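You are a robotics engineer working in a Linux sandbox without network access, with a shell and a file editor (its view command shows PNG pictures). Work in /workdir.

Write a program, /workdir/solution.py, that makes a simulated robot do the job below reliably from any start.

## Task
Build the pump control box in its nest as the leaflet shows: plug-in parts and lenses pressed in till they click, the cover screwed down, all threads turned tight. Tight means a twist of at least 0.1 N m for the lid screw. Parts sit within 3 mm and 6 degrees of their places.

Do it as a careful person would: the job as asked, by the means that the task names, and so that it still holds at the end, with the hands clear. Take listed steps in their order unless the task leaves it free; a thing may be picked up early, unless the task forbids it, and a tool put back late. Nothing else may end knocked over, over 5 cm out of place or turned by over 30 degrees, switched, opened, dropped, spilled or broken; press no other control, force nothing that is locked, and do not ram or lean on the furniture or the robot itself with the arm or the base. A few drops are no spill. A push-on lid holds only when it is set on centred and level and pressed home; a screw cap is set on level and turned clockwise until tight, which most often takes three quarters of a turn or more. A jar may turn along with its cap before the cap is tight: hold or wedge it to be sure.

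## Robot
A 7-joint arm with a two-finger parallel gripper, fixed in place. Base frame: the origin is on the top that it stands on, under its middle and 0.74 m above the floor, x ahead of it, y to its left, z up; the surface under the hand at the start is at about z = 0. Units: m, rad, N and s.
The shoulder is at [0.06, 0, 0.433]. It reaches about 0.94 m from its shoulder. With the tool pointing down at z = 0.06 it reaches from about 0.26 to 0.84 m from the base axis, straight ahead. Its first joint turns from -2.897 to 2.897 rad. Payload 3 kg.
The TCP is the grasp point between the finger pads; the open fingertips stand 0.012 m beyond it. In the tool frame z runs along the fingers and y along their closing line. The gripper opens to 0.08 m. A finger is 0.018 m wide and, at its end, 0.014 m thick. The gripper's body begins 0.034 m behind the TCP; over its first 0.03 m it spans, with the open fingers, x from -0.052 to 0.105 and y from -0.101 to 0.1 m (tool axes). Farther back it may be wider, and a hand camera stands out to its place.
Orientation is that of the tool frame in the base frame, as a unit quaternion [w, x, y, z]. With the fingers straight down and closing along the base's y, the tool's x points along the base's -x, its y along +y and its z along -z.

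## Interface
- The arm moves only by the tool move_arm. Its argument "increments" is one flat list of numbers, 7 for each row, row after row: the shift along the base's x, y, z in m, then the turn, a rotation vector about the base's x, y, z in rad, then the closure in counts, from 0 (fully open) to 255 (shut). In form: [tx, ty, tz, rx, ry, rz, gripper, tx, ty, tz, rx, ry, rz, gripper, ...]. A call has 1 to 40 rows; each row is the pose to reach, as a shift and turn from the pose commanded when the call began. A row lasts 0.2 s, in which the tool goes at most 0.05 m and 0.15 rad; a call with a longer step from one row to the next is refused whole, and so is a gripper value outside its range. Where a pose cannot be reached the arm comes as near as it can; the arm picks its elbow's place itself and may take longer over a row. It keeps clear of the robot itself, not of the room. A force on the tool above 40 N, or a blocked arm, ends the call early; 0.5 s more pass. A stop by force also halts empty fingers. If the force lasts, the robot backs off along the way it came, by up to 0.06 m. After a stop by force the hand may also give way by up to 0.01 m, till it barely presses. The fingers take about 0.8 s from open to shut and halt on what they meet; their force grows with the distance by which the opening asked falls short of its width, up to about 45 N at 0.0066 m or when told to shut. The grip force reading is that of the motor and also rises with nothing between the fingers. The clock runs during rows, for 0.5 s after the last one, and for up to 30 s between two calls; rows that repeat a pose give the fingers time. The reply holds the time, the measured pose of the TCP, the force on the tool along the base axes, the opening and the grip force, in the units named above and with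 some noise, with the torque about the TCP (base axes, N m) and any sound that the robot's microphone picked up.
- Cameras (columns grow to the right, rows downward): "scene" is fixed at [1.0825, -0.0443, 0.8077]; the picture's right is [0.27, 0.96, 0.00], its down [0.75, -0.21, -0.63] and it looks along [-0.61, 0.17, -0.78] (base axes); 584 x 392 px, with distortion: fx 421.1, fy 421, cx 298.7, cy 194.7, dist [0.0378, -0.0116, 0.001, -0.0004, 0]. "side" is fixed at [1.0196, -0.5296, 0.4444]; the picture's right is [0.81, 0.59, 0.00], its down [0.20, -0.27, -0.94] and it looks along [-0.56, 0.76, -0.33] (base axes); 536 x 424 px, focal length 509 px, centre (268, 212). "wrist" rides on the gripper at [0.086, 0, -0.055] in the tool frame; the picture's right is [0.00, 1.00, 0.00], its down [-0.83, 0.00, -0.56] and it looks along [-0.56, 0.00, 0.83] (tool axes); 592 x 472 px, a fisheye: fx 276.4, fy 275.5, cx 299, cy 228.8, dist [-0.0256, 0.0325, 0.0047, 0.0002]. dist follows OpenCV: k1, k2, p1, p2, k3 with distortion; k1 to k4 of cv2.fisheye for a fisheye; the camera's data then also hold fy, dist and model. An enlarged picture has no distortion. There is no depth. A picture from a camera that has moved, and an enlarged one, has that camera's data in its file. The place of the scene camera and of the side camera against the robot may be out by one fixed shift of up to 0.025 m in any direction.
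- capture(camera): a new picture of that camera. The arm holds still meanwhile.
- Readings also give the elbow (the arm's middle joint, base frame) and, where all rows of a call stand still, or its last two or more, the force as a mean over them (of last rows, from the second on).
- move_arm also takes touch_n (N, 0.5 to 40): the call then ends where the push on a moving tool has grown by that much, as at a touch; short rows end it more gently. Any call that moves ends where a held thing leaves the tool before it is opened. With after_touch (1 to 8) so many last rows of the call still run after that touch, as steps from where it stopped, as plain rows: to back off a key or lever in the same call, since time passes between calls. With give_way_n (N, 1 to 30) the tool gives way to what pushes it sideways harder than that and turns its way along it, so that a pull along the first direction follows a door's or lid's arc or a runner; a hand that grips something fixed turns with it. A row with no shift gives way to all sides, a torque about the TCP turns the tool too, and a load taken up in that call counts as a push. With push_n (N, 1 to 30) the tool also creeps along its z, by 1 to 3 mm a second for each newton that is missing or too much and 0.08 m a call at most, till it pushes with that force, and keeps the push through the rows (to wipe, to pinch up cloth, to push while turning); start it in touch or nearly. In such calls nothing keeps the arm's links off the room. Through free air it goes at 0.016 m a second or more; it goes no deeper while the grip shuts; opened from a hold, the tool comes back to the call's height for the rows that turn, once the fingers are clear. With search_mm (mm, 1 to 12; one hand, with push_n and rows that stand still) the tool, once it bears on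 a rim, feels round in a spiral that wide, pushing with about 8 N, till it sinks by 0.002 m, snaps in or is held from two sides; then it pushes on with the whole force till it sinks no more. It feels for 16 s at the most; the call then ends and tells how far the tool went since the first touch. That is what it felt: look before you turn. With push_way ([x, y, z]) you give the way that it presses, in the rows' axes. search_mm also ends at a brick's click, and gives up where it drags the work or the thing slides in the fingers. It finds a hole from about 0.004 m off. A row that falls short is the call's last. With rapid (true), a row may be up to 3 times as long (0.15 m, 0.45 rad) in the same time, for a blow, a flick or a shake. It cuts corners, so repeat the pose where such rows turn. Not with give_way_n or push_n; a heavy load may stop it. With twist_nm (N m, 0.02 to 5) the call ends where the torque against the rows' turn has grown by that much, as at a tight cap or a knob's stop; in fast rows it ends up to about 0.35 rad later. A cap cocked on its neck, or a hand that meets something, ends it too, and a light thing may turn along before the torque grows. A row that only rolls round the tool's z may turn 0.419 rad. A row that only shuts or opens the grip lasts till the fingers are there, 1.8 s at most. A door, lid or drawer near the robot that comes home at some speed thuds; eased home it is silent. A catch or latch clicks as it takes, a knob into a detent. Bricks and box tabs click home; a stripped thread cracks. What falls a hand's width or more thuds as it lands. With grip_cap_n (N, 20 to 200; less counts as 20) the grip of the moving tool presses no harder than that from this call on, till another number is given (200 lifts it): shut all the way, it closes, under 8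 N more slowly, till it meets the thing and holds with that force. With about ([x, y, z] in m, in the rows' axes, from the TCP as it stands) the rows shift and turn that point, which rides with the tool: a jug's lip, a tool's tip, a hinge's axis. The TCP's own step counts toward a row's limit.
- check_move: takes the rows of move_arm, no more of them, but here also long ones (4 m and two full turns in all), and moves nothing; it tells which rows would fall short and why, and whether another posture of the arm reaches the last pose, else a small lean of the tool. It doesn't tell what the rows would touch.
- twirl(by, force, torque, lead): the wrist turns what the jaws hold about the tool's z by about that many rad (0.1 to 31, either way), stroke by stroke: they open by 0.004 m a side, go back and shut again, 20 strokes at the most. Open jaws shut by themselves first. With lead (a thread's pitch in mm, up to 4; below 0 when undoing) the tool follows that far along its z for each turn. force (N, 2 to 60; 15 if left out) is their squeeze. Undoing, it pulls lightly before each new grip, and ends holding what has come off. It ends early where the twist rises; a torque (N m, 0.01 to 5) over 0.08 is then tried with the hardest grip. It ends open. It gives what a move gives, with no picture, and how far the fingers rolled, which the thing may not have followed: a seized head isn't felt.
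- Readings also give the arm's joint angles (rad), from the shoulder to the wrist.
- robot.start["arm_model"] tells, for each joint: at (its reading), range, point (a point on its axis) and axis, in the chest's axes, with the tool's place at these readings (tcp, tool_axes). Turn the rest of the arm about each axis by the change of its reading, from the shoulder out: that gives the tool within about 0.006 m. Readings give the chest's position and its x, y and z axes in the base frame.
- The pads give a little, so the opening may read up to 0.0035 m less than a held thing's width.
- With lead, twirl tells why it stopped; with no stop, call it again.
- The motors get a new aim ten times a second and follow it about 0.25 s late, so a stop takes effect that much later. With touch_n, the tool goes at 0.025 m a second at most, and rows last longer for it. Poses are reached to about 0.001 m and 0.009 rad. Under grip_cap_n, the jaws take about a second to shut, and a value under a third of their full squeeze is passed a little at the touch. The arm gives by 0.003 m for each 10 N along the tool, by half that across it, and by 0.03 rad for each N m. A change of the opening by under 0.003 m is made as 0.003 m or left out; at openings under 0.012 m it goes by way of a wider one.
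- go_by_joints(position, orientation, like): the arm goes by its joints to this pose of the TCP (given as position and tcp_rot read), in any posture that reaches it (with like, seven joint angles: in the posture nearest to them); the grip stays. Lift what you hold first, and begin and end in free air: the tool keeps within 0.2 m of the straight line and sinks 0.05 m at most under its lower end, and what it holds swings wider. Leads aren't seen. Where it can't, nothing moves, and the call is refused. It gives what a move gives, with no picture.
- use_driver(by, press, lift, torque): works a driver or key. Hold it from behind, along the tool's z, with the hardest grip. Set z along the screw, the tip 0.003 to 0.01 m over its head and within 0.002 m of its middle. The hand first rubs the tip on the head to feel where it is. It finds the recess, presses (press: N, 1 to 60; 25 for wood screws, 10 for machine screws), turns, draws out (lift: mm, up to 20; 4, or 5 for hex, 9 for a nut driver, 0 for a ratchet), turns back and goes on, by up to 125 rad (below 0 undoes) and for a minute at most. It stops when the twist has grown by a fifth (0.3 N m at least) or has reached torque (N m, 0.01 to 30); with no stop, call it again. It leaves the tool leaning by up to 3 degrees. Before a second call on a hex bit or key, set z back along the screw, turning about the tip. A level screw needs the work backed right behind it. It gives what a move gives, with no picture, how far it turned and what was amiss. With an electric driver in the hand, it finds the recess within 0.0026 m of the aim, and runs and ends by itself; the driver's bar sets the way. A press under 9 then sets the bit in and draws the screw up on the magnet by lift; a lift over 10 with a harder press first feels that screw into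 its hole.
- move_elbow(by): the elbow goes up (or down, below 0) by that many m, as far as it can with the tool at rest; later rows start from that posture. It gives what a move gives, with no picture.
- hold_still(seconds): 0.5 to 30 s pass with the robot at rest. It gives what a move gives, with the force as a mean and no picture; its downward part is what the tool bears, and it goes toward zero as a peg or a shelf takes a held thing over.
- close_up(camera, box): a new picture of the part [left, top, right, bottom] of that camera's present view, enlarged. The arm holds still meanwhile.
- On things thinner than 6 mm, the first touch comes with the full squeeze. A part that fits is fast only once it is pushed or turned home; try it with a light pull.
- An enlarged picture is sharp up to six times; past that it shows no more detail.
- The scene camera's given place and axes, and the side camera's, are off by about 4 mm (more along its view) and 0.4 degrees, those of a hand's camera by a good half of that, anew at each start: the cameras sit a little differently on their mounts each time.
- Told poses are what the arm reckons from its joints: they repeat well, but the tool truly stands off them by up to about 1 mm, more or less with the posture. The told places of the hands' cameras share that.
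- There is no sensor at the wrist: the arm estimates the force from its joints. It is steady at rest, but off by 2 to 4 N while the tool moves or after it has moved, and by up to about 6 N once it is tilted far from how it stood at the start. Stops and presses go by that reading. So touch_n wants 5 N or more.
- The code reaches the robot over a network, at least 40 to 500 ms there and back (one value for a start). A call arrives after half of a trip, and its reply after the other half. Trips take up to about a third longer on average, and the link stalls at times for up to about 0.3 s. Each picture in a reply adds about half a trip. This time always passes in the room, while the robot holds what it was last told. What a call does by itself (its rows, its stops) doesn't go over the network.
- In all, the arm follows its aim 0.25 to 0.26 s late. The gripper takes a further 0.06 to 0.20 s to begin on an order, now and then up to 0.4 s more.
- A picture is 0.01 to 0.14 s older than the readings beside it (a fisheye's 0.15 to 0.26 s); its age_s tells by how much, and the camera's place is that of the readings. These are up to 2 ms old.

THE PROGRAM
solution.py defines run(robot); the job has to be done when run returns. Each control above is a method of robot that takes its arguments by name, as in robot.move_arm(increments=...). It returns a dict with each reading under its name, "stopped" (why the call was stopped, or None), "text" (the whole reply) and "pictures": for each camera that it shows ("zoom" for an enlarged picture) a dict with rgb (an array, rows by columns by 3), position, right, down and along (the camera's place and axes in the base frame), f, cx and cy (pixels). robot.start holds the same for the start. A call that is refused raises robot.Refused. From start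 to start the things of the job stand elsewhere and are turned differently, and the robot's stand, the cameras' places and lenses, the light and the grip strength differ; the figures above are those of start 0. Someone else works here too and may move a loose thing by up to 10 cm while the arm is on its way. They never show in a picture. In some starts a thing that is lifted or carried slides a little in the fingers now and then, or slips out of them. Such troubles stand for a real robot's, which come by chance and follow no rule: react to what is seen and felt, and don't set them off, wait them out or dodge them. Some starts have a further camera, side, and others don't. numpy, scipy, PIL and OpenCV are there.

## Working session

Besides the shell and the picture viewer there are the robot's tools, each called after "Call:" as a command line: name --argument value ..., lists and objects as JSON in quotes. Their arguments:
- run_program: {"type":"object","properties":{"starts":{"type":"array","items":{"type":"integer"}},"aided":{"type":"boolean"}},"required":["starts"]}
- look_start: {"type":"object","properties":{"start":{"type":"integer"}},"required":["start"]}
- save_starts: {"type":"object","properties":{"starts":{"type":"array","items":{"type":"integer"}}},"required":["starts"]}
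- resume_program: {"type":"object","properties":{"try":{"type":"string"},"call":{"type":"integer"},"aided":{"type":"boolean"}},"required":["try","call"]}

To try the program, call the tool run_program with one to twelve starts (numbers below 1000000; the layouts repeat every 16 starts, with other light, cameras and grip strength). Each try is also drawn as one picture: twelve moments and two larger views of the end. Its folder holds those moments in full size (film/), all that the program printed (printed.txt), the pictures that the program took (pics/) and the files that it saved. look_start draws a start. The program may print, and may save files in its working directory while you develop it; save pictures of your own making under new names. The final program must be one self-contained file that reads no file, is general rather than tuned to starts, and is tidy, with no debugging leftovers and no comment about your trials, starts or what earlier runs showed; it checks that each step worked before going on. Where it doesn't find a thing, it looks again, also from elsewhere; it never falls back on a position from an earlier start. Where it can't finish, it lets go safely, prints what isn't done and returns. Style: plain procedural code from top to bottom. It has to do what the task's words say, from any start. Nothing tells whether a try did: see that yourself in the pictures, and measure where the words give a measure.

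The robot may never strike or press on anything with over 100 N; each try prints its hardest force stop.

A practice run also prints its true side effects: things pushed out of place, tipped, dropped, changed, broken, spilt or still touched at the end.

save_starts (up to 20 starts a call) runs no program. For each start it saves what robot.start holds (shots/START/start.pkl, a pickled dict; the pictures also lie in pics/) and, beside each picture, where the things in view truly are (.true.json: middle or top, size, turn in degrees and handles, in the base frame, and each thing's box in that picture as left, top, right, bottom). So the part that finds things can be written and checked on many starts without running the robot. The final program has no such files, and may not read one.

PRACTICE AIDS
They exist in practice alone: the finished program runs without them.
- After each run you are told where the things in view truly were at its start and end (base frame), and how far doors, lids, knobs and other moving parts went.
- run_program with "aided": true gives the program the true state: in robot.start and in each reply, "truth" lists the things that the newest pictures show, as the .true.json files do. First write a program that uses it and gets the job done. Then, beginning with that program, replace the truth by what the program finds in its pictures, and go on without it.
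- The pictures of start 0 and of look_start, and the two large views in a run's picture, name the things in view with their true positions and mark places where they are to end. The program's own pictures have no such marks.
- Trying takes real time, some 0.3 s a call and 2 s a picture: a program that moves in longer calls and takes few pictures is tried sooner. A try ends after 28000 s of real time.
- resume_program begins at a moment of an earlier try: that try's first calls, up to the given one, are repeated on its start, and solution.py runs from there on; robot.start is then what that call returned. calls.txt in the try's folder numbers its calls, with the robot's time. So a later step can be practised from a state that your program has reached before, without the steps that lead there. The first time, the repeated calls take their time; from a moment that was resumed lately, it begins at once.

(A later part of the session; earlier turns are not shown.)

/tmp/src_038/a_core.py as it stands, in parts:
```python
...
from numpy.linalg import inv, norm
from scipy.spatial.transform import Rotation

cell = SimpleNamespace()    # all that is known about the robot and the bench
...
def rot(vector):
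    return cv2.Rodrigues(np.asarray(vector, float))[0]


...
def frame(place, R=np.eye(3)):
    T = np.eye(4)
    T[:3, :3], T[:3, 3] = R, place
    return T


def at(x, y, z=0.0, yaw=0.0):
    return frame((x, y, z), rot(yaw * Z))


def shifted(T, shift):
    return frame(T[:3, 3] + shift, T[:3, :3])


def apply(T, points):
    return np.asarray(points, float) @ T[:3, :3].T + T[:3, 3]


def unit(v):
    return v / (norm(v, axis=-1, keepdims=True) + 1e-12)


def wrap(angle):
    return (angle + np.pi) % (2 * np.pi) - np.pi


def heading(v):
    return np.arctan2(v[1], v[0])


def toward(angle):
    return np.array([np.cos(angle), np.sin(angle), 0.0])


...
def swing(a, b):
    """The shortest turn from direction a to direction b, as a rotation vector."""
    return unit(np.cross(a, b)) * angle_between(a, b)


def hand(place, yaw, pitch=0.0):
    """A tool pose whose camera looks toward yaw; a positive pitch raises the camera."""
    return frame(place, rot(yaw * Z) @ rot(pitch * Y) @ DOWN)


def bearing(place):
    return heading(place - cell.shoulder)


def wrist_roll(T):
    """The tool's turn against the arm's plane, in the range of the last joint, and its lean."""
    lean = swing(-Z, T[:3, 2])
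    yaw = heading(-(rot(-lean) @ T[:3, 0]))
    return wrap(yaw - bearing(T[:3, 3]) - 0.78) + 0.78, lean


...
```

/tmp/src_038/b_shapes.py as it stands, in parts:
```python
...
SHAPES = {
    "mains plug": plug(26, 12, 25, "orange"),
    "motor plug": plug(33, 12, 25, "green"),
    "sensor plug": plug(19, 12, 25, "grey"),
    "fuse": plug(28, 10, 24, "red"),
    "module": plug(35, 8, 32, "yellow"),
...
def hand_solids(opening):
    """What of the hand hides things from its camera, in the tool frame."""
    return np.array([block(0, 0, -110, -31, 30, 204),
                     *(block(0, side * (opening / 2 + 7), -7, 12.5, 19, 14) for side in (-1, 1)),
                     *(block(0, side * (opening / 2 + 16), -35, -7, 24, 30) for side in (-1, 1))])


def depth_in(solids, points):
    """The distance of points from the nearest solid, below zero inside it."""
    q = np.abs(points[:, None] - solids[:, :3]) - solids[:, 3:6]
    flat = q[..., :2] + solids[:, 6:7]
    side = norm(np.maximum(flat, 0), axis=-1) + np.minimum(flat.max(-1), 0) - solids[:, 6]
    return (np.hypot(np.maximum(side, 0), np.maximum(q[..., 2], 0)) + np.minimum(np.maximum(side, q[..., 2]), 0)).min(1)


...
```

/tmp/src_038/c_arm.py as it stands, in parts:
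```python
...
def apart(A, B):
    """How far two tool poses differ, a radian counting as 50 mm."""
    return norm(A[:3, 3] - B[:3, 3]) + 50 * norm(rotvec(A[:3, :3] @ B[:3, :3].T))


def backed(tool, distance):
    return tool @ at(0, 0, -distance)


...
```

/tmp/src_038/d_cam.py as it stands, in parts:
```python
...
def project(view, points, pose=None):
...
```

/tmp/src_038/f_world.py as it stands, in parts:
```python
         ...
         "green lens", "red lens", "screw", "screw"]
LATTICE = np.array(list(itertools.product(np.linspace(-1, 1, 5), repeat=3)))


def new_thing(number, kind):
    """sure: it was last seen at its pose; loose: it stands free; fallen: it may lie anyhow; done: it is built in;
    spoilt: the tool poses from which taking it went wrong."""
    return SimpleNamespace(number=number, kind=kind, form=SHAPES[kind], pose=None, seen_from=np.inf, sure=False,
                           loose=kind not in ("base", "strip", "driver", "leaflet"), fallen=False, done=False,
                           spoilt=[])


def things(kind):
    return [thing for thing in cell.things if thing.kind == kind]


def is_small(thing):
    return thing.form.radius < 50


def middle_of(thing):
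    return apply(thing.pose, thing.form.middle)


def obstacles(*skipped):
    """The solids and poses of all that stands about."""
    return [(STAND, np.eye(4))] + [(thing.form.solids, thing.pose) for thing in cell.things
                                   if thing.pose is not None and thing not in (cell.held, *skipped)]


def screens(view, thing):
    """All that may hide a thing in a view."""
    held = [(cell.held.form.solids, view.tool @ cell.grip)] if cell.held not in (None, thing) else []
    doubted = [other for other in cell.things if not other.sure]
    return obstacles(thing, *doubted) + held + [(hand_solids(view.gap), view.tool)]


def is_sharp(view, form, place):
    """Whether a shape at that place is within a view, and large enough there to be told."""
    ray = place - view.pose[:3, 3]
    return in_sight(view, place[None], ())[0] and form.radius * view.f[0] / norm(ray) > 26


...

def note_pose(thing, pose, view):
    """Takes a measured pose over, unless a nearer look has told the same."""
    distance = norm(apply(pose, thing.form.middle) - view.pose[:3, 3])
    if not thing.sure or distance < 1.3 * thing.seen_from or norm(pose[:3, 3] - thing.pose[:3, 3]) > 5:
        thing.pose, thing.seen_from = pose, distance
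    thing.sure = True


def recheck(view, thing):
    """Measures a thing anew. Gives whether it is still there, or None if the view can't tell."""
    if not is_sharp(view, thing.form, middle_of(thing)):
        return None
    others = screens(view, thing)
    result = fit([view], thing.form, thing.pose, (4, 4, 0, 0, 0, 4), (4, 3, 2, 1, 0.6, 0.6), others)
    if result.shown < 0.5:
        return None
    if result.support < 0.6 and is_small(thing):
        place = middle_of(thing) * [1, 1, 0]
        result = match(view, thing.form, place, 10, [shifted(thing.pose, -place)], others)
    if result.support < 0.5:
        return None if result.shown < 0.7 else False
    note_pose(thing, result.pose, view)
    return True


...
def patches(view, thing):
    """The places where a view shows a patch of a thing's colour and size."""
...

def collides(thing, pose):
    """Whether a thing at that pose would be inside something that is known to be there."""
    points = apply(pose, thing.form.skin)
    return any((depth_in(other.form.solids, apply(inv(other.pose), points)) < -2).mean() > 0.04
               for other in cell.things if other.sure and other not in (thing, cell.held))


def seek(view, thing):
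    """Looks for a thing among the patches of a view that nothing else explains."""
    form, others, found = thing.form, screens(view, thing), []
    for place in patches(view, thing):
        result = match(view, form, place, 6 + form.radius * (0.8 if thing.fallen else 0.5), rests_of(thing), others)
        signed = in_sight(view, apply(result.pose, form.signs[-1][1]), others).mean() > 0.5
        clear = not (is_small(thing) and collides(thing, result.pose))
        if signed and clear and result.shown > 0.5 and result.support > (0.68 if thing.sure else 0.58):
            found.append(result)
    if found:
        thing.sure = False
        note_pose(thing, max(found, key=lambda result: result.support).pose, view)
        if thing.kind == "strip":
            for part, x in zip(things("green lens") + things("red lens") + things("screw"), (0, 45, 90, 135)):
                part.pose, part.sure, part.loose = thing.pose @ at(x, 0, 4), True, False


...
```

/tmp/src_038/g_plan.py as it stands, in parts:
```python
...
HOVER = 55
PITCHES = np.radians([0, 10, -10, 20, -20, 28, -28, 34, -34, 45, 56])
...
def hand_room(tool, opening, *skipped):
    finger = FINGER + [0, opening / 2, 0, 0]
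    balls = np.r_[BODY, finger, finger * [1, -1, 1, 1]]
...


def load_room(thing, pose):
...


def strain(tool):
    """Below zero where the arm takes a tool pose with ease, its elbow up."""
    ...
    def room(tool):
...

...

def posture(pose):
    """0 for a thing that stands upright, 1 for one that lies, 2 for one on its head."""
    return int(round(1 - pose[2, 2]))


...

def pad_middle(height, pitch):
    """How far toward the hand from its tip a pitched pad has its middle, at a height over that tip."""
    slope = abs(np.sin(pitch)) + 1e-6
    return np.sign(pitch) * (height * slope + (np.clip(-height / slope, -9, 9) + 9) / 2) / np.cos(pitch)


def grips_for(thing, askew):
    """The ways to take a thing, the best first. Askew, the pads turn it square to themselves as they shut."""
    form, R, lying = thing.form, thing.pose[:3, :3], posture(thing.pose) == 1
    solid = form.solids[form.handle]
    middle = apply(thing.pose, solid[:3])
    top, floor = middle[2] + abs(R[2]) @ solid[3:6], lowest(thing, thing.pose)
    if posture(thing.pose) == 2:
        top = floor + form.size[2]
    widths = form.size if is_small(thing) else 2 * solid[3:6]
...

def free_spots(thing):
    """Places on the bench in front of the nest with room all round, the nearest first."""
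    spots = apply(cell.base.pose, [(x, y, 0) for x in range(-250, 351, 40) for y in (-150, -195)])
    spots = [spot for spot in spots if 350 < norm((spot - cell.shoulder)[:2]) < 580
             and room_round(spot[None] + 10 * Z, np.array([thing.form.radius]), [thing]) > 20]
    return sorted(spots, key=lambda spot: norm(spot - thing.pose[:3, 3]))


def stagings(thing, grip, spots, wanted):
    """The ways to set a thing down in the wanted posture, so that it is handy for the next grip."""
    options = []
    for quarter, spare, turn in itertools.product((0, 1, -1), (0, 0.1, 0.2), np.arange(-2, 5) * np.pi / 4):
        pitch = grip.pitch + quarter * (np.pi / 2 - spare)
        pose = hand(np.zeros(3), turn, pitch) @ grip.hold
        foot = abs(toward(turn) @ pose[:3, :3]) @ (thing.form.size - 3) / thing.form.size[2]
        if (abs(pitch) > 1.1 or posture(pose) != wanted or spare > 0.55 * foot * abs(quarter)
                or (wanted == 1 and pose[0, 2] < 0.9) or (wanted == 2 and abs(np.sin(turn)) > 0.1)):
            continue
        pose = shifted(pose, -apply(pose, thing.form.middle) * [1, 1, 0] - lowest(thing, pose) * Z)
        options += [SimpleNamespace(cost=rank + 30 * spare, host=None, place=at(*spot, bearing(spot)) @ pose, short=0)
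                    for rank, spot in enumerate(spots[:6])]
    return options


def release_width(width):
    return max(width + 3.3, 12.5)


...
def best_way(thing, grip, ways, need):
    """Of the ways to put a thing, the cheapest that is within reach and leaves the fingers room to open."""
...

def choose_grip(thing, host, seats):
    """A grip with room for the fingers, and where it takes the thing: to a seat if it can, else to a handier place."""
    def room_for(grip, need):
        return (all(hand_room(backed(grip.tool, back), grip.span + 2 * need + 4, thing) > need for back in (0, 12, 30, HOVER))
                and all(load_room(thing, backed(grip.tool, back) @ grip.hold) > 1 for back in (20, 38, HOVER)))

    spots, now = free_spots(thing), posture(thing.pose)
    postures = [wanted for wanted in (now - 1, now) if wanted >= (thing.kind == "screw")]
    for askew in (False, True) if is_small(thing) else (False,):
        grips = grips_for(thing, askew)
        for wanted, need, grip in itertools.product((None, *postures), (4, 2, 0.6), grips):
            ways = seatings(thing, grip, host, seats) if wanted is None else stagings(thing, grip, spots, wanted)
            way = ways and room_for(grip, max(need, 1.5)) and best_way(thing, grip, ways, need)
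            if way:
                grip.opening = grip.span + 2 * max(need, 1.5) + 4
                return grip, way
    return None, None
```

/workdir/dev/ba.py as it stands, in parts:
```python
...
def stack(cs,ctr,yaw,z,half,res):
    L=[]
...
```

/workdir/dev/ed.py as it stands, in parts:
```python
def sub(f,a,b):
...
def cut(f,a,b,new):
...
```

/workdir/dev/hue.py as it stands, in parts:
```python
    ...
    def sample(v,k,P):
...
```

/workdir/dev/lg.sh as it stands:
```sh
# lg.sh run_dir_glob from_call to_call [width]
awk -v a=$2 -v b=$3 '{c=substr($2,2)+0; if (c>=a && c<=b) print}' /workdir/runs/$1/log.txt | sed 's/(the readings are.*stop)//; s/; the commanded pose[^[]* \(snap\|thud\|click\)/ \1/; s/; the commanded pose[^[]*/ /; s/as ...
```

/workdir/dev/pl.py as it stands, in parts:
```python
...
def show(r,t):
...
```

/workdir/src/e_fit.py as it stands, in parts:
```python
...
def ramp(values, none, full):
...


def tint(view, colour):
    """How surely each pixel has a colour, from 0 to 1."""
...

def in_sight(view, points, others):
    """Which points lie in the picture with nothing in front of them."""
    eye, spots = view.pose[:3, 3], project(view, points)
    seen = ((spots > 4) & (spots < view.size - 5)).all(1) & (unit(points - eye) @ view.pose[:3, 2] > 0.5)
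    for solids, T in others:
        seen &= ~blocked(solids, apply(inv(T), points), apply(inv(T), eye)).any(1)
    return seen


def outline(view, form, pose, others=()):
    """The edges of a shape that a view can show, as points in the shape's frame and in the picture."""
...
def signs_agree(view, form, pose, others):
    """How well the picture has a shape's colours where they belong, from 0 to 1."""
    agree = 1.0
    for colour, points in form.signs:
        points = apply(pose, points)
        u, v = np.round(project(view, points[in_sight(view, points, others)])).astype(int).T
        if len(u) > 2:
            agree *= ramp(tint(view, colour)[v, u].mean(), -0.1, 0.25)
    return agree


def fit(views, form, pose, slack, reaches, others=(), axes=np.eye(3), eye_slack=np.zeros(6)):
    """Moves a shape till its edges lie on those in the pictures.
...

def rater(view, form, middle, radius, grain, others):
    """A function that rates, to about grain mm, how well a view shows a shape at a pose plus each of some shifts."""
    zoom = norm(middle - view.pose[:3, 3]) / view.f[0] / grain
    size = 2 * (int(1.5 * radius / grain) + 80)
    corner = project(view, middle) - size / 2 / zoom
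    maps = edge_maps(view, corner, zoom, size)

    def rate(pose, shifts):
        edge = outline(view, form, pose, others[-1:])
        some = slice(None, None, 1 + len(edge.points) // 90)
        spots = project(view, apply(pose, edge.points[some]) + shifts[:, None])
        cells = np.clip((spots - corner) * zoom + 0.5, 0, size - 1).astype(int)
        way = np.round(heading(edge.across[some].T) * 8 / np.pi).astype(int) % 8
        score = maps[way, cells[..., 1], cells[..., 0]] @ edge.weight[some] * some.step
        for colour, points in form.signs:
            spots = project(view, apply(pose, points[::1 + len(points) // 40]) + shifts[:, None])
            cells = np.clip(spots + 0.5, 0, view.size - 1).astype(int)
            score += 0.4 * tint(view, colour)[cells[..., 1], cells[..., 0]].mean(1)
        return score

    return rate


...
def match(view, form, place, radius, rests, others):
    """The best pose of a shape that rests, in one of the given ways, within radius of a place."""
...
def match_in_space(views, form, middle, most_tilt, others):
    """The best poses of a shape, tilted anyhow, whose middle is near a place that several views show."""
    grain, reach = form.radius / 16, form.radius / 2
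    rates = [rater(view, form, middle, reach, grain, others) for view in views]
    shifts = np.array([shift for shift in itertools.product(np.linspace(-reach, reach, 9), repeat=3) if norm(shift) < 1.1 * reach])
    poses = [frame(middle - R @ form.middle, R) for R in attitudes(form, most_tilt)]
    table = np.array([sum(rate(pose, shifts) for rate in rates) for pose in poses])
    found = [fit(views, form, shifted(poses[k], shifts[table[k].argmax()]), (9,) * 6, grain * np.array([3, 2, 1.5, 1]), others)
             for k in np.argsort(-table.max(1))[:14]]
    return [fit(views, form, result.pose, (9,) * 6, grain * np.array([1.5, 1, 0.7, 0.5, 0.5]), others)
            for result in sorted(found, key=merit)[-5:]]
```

```bash
cd /workdir; cat dev/slides.py; python3 dev/slides.py 38 | cut -c1-200; sh dev/lg.sh 038_start38 228 262 150;  sh dev/lg.sh 038_start38 322 352 150; sh dev/lg.sh 038_start46 272 292 150
```

```text
import re,glob,sys
for d in sorted(sum((glob.glob(f'/workdir/runs/{int(a):03d}_start*') for a in sys.argv[1:]),[])):
    kind=cg=grip=None; srch=''
    for l in open(d+'/log.txt'):
        if '====' in l: kind=l.split('====')[1].split('real')[0].strip()
        if 'choose_grip' in l and 'pitch' in l: grip=re.search(r'pitch \S+ w \S+ d \S+',l)[0]
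        if 'check_grip' in l: cg=re.sub(r'\s+',' ',l.split('check_grip')[1]); srch=''
        if 'press 9' in l: srch='SEARCH'
        if 'feel_in proud' in l or 'does not go in' in l:
            p=float(l.split('proud')[1].split()[0]) if 'proud' in l else 99
            k,s=map(float,re.findall(r'(?:kept|slid) (\S+)',cg))
            if abs(p)>1.3 or srch or s>k+0.13 or k<0.58: print(d[-11:],kind,grip,cg,srch,p)
038_start35 sensor plug pitch 0 w 12 d 10  v338 kept 0.46 slid 0.66 [-2.1 0.1 -0.3] [-0. -8.6 -0. ]   1.7
038_start35 cover pitch 0 w 37 d 13  v425 kept 0.52 slid 0.82 [-0.2 -0.4 -1.2] [0. 0.3 0. ]   1.7
038_start35 green lens pitch 0 w 17 d 9  v695 kept 0.60 slid 0.78 [ 2. 0.6 -1.5] [-0. 0.2 0. ]  SEARCH 1.5
038_start35 red lens pitch 0 w 17 d 9  v714 kept 0.57 slid 0.67 [0. 0.2 0.1] [-0. -0. 0.]   0.6
038_start38 relay pitch 0 w 17 d 14  v185 kept 0.71 slid 0.75 [ 0.4 -0. 0. ] [ 0. 0. -0.]  SEARCH 3.2
038_start38 module pitch -28 w 8 d 5  v245 kept 0.79 slid 0.89 [-0.1 0.3 0. ] [0. 0. 0.]   99
038_start38 fuse pitch 28 w 10 d 7  v328 kept 0.63 slid 0.82 [ 1.1 0. -4.4] [-0. -8.4 0. ]   99
038_start39 motor plug pitch 0 w 12 d 10  v368 kept 0.79 slid 0.79 [-0.6 -0.3 -0. ] [-0. -0. 0.]  SEARCH 2.8
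038_start39 cover pitch 0 w 37 d 13  v424 kept 0.52 slid 0.83 [ 0.3 -0.7 -1.4] [0. 0. 0.]   1.4
038_start39 green lens pitch 0 w 17 d 9  v674 kept 0.57 slid 0.78 [ 1.6 -0.8 -1.8] [-0. 0.1 -0. ]  SEARCH 1.2
038_start39 red lens pitch 0 w 17 d 9  v695 kept 0.47 slid 0.71 [ 2. -0.7 -1.2] [ 0. 0.1 -0. ]  SEARCH 0.8
038_start41 board pitch 10 w 20 d 14  v161 kept 0.53 slid 0.90 [-1.5 1.1 5.7] [ 0. -0.2 0. ]   -0.5
038_start41 capacitor pitch 0 w 28 d 14  v224 kept 0.51 slid 0.77 [-1. 1.2 -2.2] [-0. -8.2 0. ]   3.5
038_start41 module pitch 0 w 8 d 14  v257 kept 0.72 slid 0.82 [1.4 0.6 0. ] [-0. 0. 0.]  SEARCH 2.4
038_start41 sensor plug pitch 0 w 12 d 5  v330 kept 0.56 slid 0.69 [-0.2 0.5 0. ] [ 0. -0. 0.]   0.4
038_start42 fuse pitch 20 w 10 d 7  v300 kept 0.57 slid 0.70 [-1.2 0.4 -0. ] [0. 0. 0.]   0.6
038_start42 cover pitch 0 w 37 d 13  v388 kept 0.48 slid 0.83 [ 0.1 -0.7 -1.8] [-0. 0.1 0. ]   1.8
038_start42 screw pitch 0 w 11 d 4  v424 kept 0.49 slid 0.64 [0. 0. 0.] [0. 0. 0.]   0.7
038_start42 green lens pitch 0 w 17 d 9  v648 kept 0.65 slid 0.78 [ 0. 0.1 -0.1] [-0. 0. 0.]  SEARCH 0.5
038_start42 red lens pitch 0 w 17 d 9  v670 kept 0.56 slid 0.67 [ 0. -0. -0.] [-0. 0. 0.]  SEARCH -0.6
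038_start43 capacitor pitch 0 w 28 d 14  v203 kept 0.60 slid 0.74 [-0. -0. -0.2] [ 0. -0. -0.]   0.0
038_start43 cover pitch 0 w 37 d 13  v369 kept 0.59 slid 0.80 [-0.3 -0.7 -1.3] [ 0. 0.2 -0. ]   1.0
038_start43 screw pitch 0 w 11 d 4  v516 kept 0.52 slid 0.62 [-0. 0. -0.4] [ 0. 0. -0.]   -0.2
038_start43 green lens pitch 0 w 17 d 9  v629 kept 0.46 slid 0.73 [ 1.6 1.2 -1.4] [-0. 0. 0.]  SEARCH 0.6
038_start43 red lens pitch 0 w 17 d 9  v651 kept 0.48 slid 0.75 [ 2.1 1.4 -1.6] [-0. -0. 0.]  SEARCH 0.5
038_start44 fuse pitch 34 w 28 d 7  v284 kept 0.70 slid 0.84 [ 0.2 -0. -0. ] [-0. 0. -0.]   0.5
038_start44 cover pitch 0 w 37 d 13  v394 kept 0.52 slid 0.86 [ 0.2 -0.2 -1.8] [0. 0.5 0. ]   1.7
038_start44 green lens pitch 0 w 17 d 9  v647 kept 0.56 slid 0.80 [ 3.2 -0. -2.1] [-0. 0.1 -0. ]  SEARCH 1.5
038_start44 red lens pitch 0 w 17 d 9  v666 kept 0.71 slid 0.81 [ 0.1 -0. -0.2] [ 0. -0. 0.]  SEARCH -0.0
038_start46 capacitor pitch 0 w 28 d 14  v225 kept 0.52 slid 0.69 [-0.7 1.2 -2.3] [-0. -8.3 -0. ]   3.3
038_start46 fuse pitch -20 w 10 d 7  v281 kept 0.67 slid 0.81 [-0.1 -0.1 0. ] [-0. 0. -0.]   99
038_start46 fuse pitch 34 w 10 d 5  v340 kept 0.68 slid 0.82 [-0.6 0.8 0. ] [-0. 0. -0.]   -0.6
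038_start46 cover pitch 20 w 37 d 10  v431 kept 0.58 slid 0.79 [-0.4 0.1 -1.8] [ 0. -0.2 -0. ]   1.5
038_start46 green lens pitch 0 w 17 d 9  v777 kept 0.65 slid 0.79 [ 0.1 0. -0.2] [-0. -0. -0.]  SEARCH -0.1
038_start46 red lens pitch 0 w 17 d 9  v802 kept 0.64 slid 0.79 [ 1.7 0.3 -1. ] [-0. 0. -0.]  SEARCH 0.4
038_start47 grommet pitch 10 w 11 d 12  v66 kept 0.69 slid 0.71 [-0.2 0.3 0. ] [ 0. 0. -0.]   2.5
038_start47 sensor plug pitch 0 w 12 d 10  v310 kept 0.75 slid 0.89 [-0.8 -0.1 0. ] [-0. -0. 0.]   -0.6
038_start47 cover pitch -10 w 37 d 13  v382 kept 0.44 slid 0.85 [ 1.6 -0.3 3.7] [-0. 0.9 -0. ]   0.9
038_start47 screw pitch 0 w 11 d 4  v417 kept 0.67 slid 0.73 [ 0. 0. -1.] [0. 0. 0.]   2.1
038_start47 green lens pitch 0 w 17 d 9  v646 kept 0.70 slid 0.77 [ 0. 0.1 -0.4] [-0. -0. -0.]  SEARCH 0.4
038_start47 red lens pitch 0 w 17 d 9  v667 kept 0.67 slid 0.71 [ 0. 0. -0.] [ 0. -0. 0.]  SEARCH 0.2
c228 >> None snap [404.8 304.1 62.9] gap 26.9 [-2.3 -1.5 22.8]
c230 bear 32 4 [404.8 304.1 62.9] F [-0.5 0.4 14.4]
c232 feel_in proud 0.0 
c234 ==== module real 550
c234 grip module at [700.7 357.9 0. 34. ] yaw 34 pitch -34 w 8 d 5 open 20 
c237 grip module at [702. 359.6 0. 34.2] yaw 34 pitch -28 w 8 d 5 open 20 
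c241 take gap 7.0 (1.8s)
c246 check_grip v245 kept 0.79 slid 0.89 [-0.1 0.3 0. ] [0. 0. 0.]
c246 fit line_up board v245 0.88/0.51 [-0. -0.8 0. 0. 0. -0.1]
c249 press 6 [457.7 307.4 67.6] F [ 0.3 -2.4 7.9] 
c252 bear 32 3 [458.2 307.9 67.4] F [-4.7 -5.9 32.2]
c254 PRINT module: it does not go in
c260 grip module at [601.6 114.3 0. 146.7] yaw 147 pitch 0 w 8 d 14 open 20 
c324 take gap 9.2 (14.8s)
c329 check_grip v328 kept 0.63 slid 0.82 [ 1.1 0. -4.4] [-0. -8.4 0. ]
c329 fit line_up board v328 0.82/0.43 [0.8 0.4 0. 0. 0. 0. ]
c332 press 6 [419.5 268.3 51.5] F [ 1. -0.9 4.3] 
c335 bear 32 3 [420. 268.5 49.6] F [-5.4 -3. 31.7]
c336 PRINT fuse: it does not go in
c338 >> row 5: LIMIT at 47 N [440.5 258.3 83.4] gap 9.2 [ 0.2 -1.4 -0.1]
c338 PRINT fuse: row 5: LIMIT at 47 N 
c344 grip fuse at [601.7 115.5 0. 11.7] yaw 102 pitch 34 w 28 d 7 open 36 (10.6s)
c348 scan v347 MOVED fuse[ 611 117 0 -168] (0.3s)
c348 grip fuse at [ 611.4 116.8 0. -168.4] yaw 102 pitch 34 w 28 d 7 open 36 (11.3s)
c351 PRINT fuse: the fingers have not found it
c273 scan v272 MOVED fuse[ 665 -303 0 104] (0.1s)
c273 grip fuse at [ 665.4 -302.5 0. 104.1] yaw -76 pitch -20 w 10 d 7 open 22 
c277 take gap 9.2 (1.7s)
c282 check_grip v281 kept 0.67 slid 0.81 [-0.1 -0.1 0. ] [-0. 0. -0.]
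c282 fit line_up board v281 0.85/0.72 [-0.4 -1.2 0. 0. 0. -0. ]
c286 press 6 [479.3 -98.4 58. ] F [-0.7 -0.5 7.9] 
c288 bear 32 2 [479.5 -98.5 57.9] F [-6.3 2.2 32.5]
c289 PRINT fuse: it does not go in
```

```bash
cd /workdir; cp -r src /tmp/src_039pre; cat > /tmp/ed1.py <<'EOF'
exec(open('/workdir/dev/ed.py').read())
sub('a_core.py','from scipy.spatial.transform import Rotation','from scipy.ndimage import uniform_filter\nfrom scipy.spatial.transform import Rotation')
sub('a_core.py','''def unit(v):''','''def turned(place, R):
    """The displacement that turns things about a place."""
    return frame(place - R @ place, R)


def unit(v):''')

# ---- matching
sub('e_fit.py','''    for solids, T in others:
        seen &=''','''    for solids, T in [*others, (hand_solids(view.gap), view.tool)]:
        seen &=''')
sub('e_fit.py','''def in_sight(view, points, others):
    """Which points lie in the picture with nothing in front of them."""''','''def sample(view, layer, points):
    """The values of a layer of a picture where points show."""
    spots = np.clip(project(view, points) + 0.5, 0, view.size - 1).astype(int)
    return layer[spots[..., 1], spots[..., 0]]


def in_sight(view, points, others=()):
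    """Which points lie in the picture with neither the hand nor other solids in front of them."""''')
sub('e_fit.py','''        u, v = np.round(project(view, points[in_sight(view, points, others)])).astype(int).T
        if len(u) > 2:
            agree *= ramp(tint(view, colour)[v, u].mean(), -0.1, 0.25)''','''        points = points[in_sight(view, points, others)]
        if len(points) > 2:
            agree *= ramp(sample(view, tint(view, colour), points).mean(), -0.1, 0.25)''')
sub('e_fit.py','def rater(view, form, middle, radius, grain, others):','def rater(view, form, middle, radius, grain):')
sub('e_fit.py','edge = outline(view, form, pose, others[-1:])','edge = outline(view, form, pose)')
sub('e_fit.py','''            spots = project(view, apply(pose, points[::1 + len(points) // 40]) + shifts[:, None])
            cells = np.clip(spots + 0.5, 0, view.size - 1).astype(int)
            score += 0.4 * tint(view, colour)[cells[..., 1], cells[..., 0]].mean(1)''','''            points = apply(pose, points[::1 + len(points) // 40]) + shifts[:, None]
            score += 0.4 * sample(view, tint(view, colour), points).mean(1)''')
sub('e_fit.py','radius, grain, others)\n    steps','radius, grain)\n    steps')
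sub('e_fit.py','rater(view, form, middle, reach, grain, others)','rater(view, form, middle, reach, grain)')

# ---- world
cut('f_world.py','def new_thing','def things(','''def new_thing(number, kind):
    """sure: it was last seen at its pose; doubt: how poor that look was; loose: it stands free;
    fallen: it may lie anyhow; done: it is built in; stood: where it was taken off the bench;
    spoilt: the tool poses from which taking it went wrong."""
    return SimpleNamespace(number=number, kind=kind, form=SHAPES[kind], pose=None, doubt=np.inf, sure=False,
                           loose=kind not in ("base", "strip", "driver", "leaflet"), fallen=False, done=False,
                           stood=None, spoilt=[])


''')
sub('f_world.py','''def obstacles(*skipped):''','''def lose(thing):
    thing.sure, thing.fallen = False, True


def posture(pose):
    """0 for a thing that stands upright, 1 for one that lies, 2 for one on its head."""
    return int(round(1 - pose[2, 2]))


def lowest(thing, pose):
    return apply(pose, thing.form.skin)[:, 2].min()


def toppling(thing, pose):
    """The least turn that makes a thing rest flat, as a rotation vector."""
    up = pose[2, :3]
    rests = [np.r_[np.copysign(rest[2, :2], up[:2]) if thing.form.repeat else norm(rest[2, :2]) * unit(up[:2]), rest[2, 2]]
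             for rest in thing.form.rests]
    return swing(pose[:3, :3] @ max(rests, key=lambda rest: rest @ up), Z)


def laid_flat(thing, pose, floor=0.0):
    pose = turned(apply(pose, thing.form.middle), rot(toppling(thing, pose))) @ pose
    return shifted(pose, (floor - lowest(thing, pose)) * Z)


def is_perched(thing):
    return norm(toppling(thing, thing.pose)) > 0.005


def obstacles(*skipped):''')
sub('f_world.py',' + held + [(hand_solids(view.gap), view.tool)]',' + held')
sub('f_world.py','in_sight(view, place[None], ())[0]','in_sight(view, place[None])[0]')
cut('f_world.py','def note_pose','def recheck','''def note_pose(thing, pose, view):
    """Takes a measured pose over, unless a nearer or steeper look has told the same."""
    ray = apply(pose, thing.form.middle) - view.pose[:3, 3]
    doubt = norm(ray) ** 3 / ray[2] ** 2
    if not thing.sure or doubt < 1.3 * thing.doubt or norm(pose[:3, 3] - thing.pose[:3, 3]) > max(3, doubt / 100):
        thing.pose, thing.doubt = pose, doubt
    thing.sure = True


''')
cut('f_world.py','def collides','def seek','''def collides(thing, pose):
    """Whether the body of a thing at that pose would be inside something that is known to be there."""
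    solid = thing.form.solids[thing.form.handle]
    points = apply(pose, solid[:3] + 0.7 * solid[3:6] * LATTICE)
    return lowest(thing, pose) < -3 or any((depth_in(other.form.solids, apply(inv(other.pose), points)) < 0).mean() > 0.05
                                           for other in cell.things if other.sure and other not in (thing, cell.held))


''')
sub('f_world.py','''    for place in patches(view, thing):
        result = match(''','''    for place in patches(view, thing):
        if thing.sure and norm(place - thing.pose[:3, 3]) > 130:
            continue
        result = match(''')
s=open('/workdir/src/f_world.py').read()
s+='''

def standing_out(view, thing, place):
    """How surely each pixel has a thing's colour and differs from what is usual round it."""
    zoom = 8 * norm(place - view.pose[:3, 3]) / (view.f[0] * thing.form.radius)
    small = cv2.resize(view.rgb, None, fx=zoom, fy=zoom, interpolation=cv2.INTER_AREA)
    usual = np.sqrt(cv2.resize(cv2.medianBlur(small, 41), view.size).astype(np.float32))
    return tint(view, thing.form.colour) * ramp(norm(view.soft - usual, axis=2), 0.5, 1.5)


def lumps(views, thing, place):
    """Where, near a place, several views agree on a lump of a thing's colour, the largest first."""
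    steps = np.arange(-102, 103, 3.0)
    grid = np.stack(np.meshgrid(place[0] + steps, place[1] + steps, np.arange(2, 100, 3.0), indexing="ij"), -1)
    signs = np.array([sample(view, standing_out(view, thing, place), grid) for view in views])
    likely = signs.sum(0) > 1
    seen = np.array([in_sight(view, grid[likely], screens(view, thing)) for view in views])
    solid = np.zeros(likely.shape)
    solid[likely] = ((seen * signs[:, likely]).sum(0) / np.maximum(seen.sum(0), 2.5)) ** 4
    found = []
    for _ in range(3):
        mass = uniform_filter(solid, int(thing.form.radius / 3) + 1, mode="constant")
        near = norm(grid - grid.reshape(-1, 3)[mass.argmax()], axis=-1) < thing.form.radius
        if 27 * solid[near].sum() > 0.08 * thing.form.size.prod():
            found.append(solid[near] @ grid[near] / solid[near].sum())
        solid[near] = 0
    return found


def make_out(views, thing, place):
    """Finds from several views how a fallen thing lies near a place, be it flat or perched on something."""
    form, others = thing.form, screens(views[0], thing)
    seeds = [middle_of(thing)] * thing.sure + (lumps(views, thing, place) if is_small(thing) else [place])
    found = [fit(views, form, thing.pose, (4,) * 6, (3, 2, 1, 0.6, 0.6), others)]
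    for seed in seeds:
        found += match_in_space(views, form, seed, np.pi if is_small(thing) else 0.7, others)
        found = [result for result in found if not collides(thing, result.pose)]
        if any(result.support > 0.75 and result.shown > 0.6 for result in found):
            break
    best = max(found, key=merit, default=None)
    thing.sure = best is not None and best.support > 0.55 and best.shown > 0.35
    if thing.sure:
        floor = lowest(thing, best.pose)
        flat = fit(views, form, laid_flat(thing, best.pose, floor * (floor > 3)), (4, 4, floor > 3, 0, 0, 4), (2, 1, 0.6, 0.6), others)
        thing.pose, thing.doubt = flat.pose if flat.support > best.support - 0.07 else best.pose, 100
'''
open('/workdir/src/f_world.py','w').write(s)

# ---- planning
cut('g_plan.py','def posture(','def pad_middle','')
cut('g_plan.py','def grips_for','def free_spots','''def closing_lines(thing):
    """The directions in which the fingers can shut on a thing: each with the width, and the points that the pads may touch."""
    form, up = thing.form, thing.pose[2, :3]
    solid = form.solids[form.handle]
    widths = form.size if is_small(thing) else 2 * solid[3:6]
    lines = [(side * axis, widths[k], form.middle * axis + (solid[:3] + solid[3:6] * FINE_LATTICE) * (1 - axis))
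             for k, axis in enumerate(np.eye(3)) for side in (-1, 1)]
    if not form.repeat:
        spine = solid[:3] + solid[5] * FINE_LATTICE * Z
        lines[:4] = [(toward(heading(up) + turn), widths[0], spine) for turn in np.arange(24) * np.pi / 12]
    return [line for line in lines if abs(up @ line[0]) < 0.72 and line[1] < 60]


def grips_for(thing, askew):
    """The ways to take a thing, the best first. Askew, the pads turn it square to themselves as they shut."""
    errors = itertools.product((0, 0.25, -0.25, 0.5, -0.5, 0.7, -0.7), (0, 0.18, -0.18, 0.35, -0.35))
    shifts = ([(aside, *error) for error in errors if any(error) for aside in (0, -8, 8)] if askew
              else [(aside, 0, 0) for aside in (0, -4, 4, -8, 8)])
    roll_now, rough, grips = wrist_roll(cell.tool)[0], askew or (is_small(thing) and is_perched(thing)), []
    for line, width, face in closing_lines(thing):
        line = thing.pose[:3, :3] @ line
        slope = turned(middle_of(thing), rot(swing(line * [1, 1, 0], line)))
        pose, yaw = inv(slope) @ thing.pose, heading(line) - np.pi / 2
        face, upright = apply(pose, face), posture(pose) == 0
        top, floor, length = face[:, 2].max(), lowest(thing, pose), np.ptp(face @ toward(yaw))
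        depths = thing.form.overlaps if upright else np.unique(np.minimum((20, 14, 9, 5), top - floor))[::-1]
        for pitch, depth in itertools.product(PITCHES, depths):
            corner = 9 * abs(np.sin(pitch))
            tips = max(top - depth, floor + 1.5 + corner)
            held = face[face[:, 2] > tips - corner * (not upright) + 0.3]
            if len(held) == 0:
                continue
            touch = held.mean(0)
            for aside, skew, tilt in shifts:
                if (abs(aside) > 0.31 * length or width * abs(np.tan(skew)) > length
                        or (tilt and top - tips < 5 + width / 2 * abs(tilt))):
                    continue
                place = touch + (aside - pad_middle(touch[2] - tips, pitch)) * toward(yaw)
                square = backed(hand([*place[:2], tips], yaw, pitch), 12)
                cost = (3 * abs(pitch) + 3 * abs(skew) + 6 * abs(tilt) + 4 * abs(line[2]) + (depths[0] - depth) / 8
                        + abs(aside) / 5 + width / 8)
                tool = slope @ turned(touch, rot(skew * Z) @ rot(tilt * square[:3, 0])) @ square
                if strain(tool) < 0:
                    cost += (8 * max(strain(tool) + 0.08, 0) + 0.15 * abs(wrist_roll(tool)[0] - roll_now)
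                             + sum(2 / (1 + apart(tool, other) / 10) for other in thing.spoilt))
                    grips.append(SimpleNamespace(cost=cost, tool=tool, width=width, depth=depth, hold=inv(square) @ pose,
                                                 span=width + length * abs(skew) + depth * abs(tilt), rough=rough, room={}))
    return sorted(grips, key=lambda grip: grip.cost)


def seatings(thing, grip, host, seats):
    """The ways to put a thing into one of its seats. A screw may be let go a little short of it."""
    if grip.rough or -grip.hold[2, 2] < np.cos(thing.form.lean):
        return []
    shorts = (0, 4, 8) if thing.kind == "screw" else (0,)
    return [SimpleNamespace(cost=short + 10 * rank, host=host, seat=seat, place=seat @ at(0, 0, 0, turn), short=short)
            for rank, seat in enumerate(seats) for short in shorts
            for turn in np.arange(0, 6.2, thing.form.repeat or np.pi / 12)]


''')
cut('g_plan.py','def stagings','def release_width','''def stagings(thing, hold, spots, wanted):
    """The ways to set a thing down in the wanted posture, at best handy for the next grip.

    It may be let go on an edge, a spare angle short of that posture, and then tips into it.
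    """
    if not is_small(thing):
        return [SimpleNamespace(cost=0, host=None, place=thing.stood, short=0)]
    axis, options = hold[:3, 2 if abs(hold[1, 2]) < 0.7 else 0], []
    for quarter, spare in itertools.product(range(4), (0, 0.1, 0.2, 0.4, 0.6)):
        level = wrap(quarter * np.pi / 2 - np.arctan2(axis[0], axis[2]))
        rest, pitch = hand(np.zeros(3), 0, level) @ hold, level - spare * np.sign(level)
        foot = abs(rest[0, :3]) @ (thing.form.size - 3) / (abs(rest[2, :3]) @ thing.form.size)
        if abs(pitch) > 1.1 or posture(rest) != wanted or spare > min(0.55 * foot, 0.6 if wanted else 0.2):
            continue
        for turn in np.arange(-2, 5) * np.pi / 4:
            pose = hand(np.zeros(3), turn, pitch) @ hold
            pose = shifted(pose, -apply(pose, thing.form.middle) * [1, 1, 0] - lowest(thing, pose) * Z)
            handy = (True, toward(-turn) @ rest[:3, 2] > 0.9, abs(np.sin(turn)) < 0.1)[wanted]
            options += [SimpleNamespace(cost=rank + 30 * spare + 30 * (not handy), host=None, short=0,
                                        place=at(*spot, bearing(spot)) @ pose) for rank, spot in enumerate(spots[:6])]
    return options


''')
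cut('g_plan.py','def choose_grip',None,'''def has_room(thing, grip, need):
    """Whether the open fingers can come down round a thing, and lift it, with need mm to spare."""
    if need not in grip.room:
        grip.room[need] = (
            all(hand_room(backed(grip.tool, back), grip.span + 2 * need + 4, thing) > need for back in (0, 12, 30, HOVER))
            and all(load_room(thing, backed(grip.tool, back) @ grip.hold) > 1 for back in (20, 38, HOVER))
            and strain(backed(grip.tool, HOVER)) < 0)
    return grip.room[need]


def choose_grip(thing, host, seats):
    """A grip with room for the fingers, and where it takes the thing: to a seat if it can, else to a handier place."""
    spots, now = free_spots(thing), posture(thing.pose)
    postures = [wanted for wanted in (now - 1, now, now + 1) if (thing.kind == "screw") <= wanted <= 2 and is_small(thing)]
    for askew in (False, True) if is_small(thing) else (False,):
        grips = grips_for(thing, askew)
        for wanted, need in itertools.product((None, *postures), (4, 2, 0.6)):
            useful = (grip for grip in grips if wanted is not None or seatings(thing, grip, host, seats))
            for grip in itertools.islice((grip for grip in useful if has_room(thing, grip, max(need, 1.5))), 300):
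                ways = seatings(thing, grip, host, seats) if wanted is None else stagings(thing, grip.hold, spots, wanted)
                way = best_way(thing, grip, ways, need)
                if way:
                    grip.opening = grip.span + 2 * max(need, 1.5) + 4
                    return grip, way
    return None, None
''')
sub('f_world.py','''LATTICE = np.array(list(itertools.product(np.linspace(-1, 1, 5), repeat=3)))''','''LATTICE, FINE_LATTICE = (np.array(list(itertools.product(np.linspace(-1, 1, n), repeat=3))) for n in (5, 13))''')
EOF
python3 /tmp/ed1.py; grep -n "seen_from\|askew\|\.pitch" src/*.py dev/hooks.py dev/pl.py | cut -c1-140
```

```text
src/g_plan.py:132:def grips_for(thing, askew):
src/g_plan.py:135:    shifts = ([(aside, *error) for error in errors if any(error) for aside in (0, -8, 8)] if askew
src/g_plan.py:137:    roll_now, rough, grips = wrist_roll(cell.tool)[0], askew or (is_small(thing) and is_perched(thing)), []
src/g_plan.py:245:    for askew in (False, True) if is_small(thing) else (False,):
src/g_plan.py:246:        grips = grips_for(thing, askew)
src/h_job.py:168:    thing.pose, thing.seen_from = cell.tool @ cell.grip, np.inf
dev/hooks.py:57:wrapf('choose_grip', lambda r, t, h, s: 'none' if r[0] is None else f'{t.kind} at {xyy(t.pose)} yaw {np.degrees(heading(-r[0
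dev/pl.py:6:    print(t.kind,xyy(t.pose).round(),'yaw %.0f pitch %.0f w %.0f d %.0f open %.0f'%(np.degrees(heading(-g.tool[:3,0])),np.degree
```

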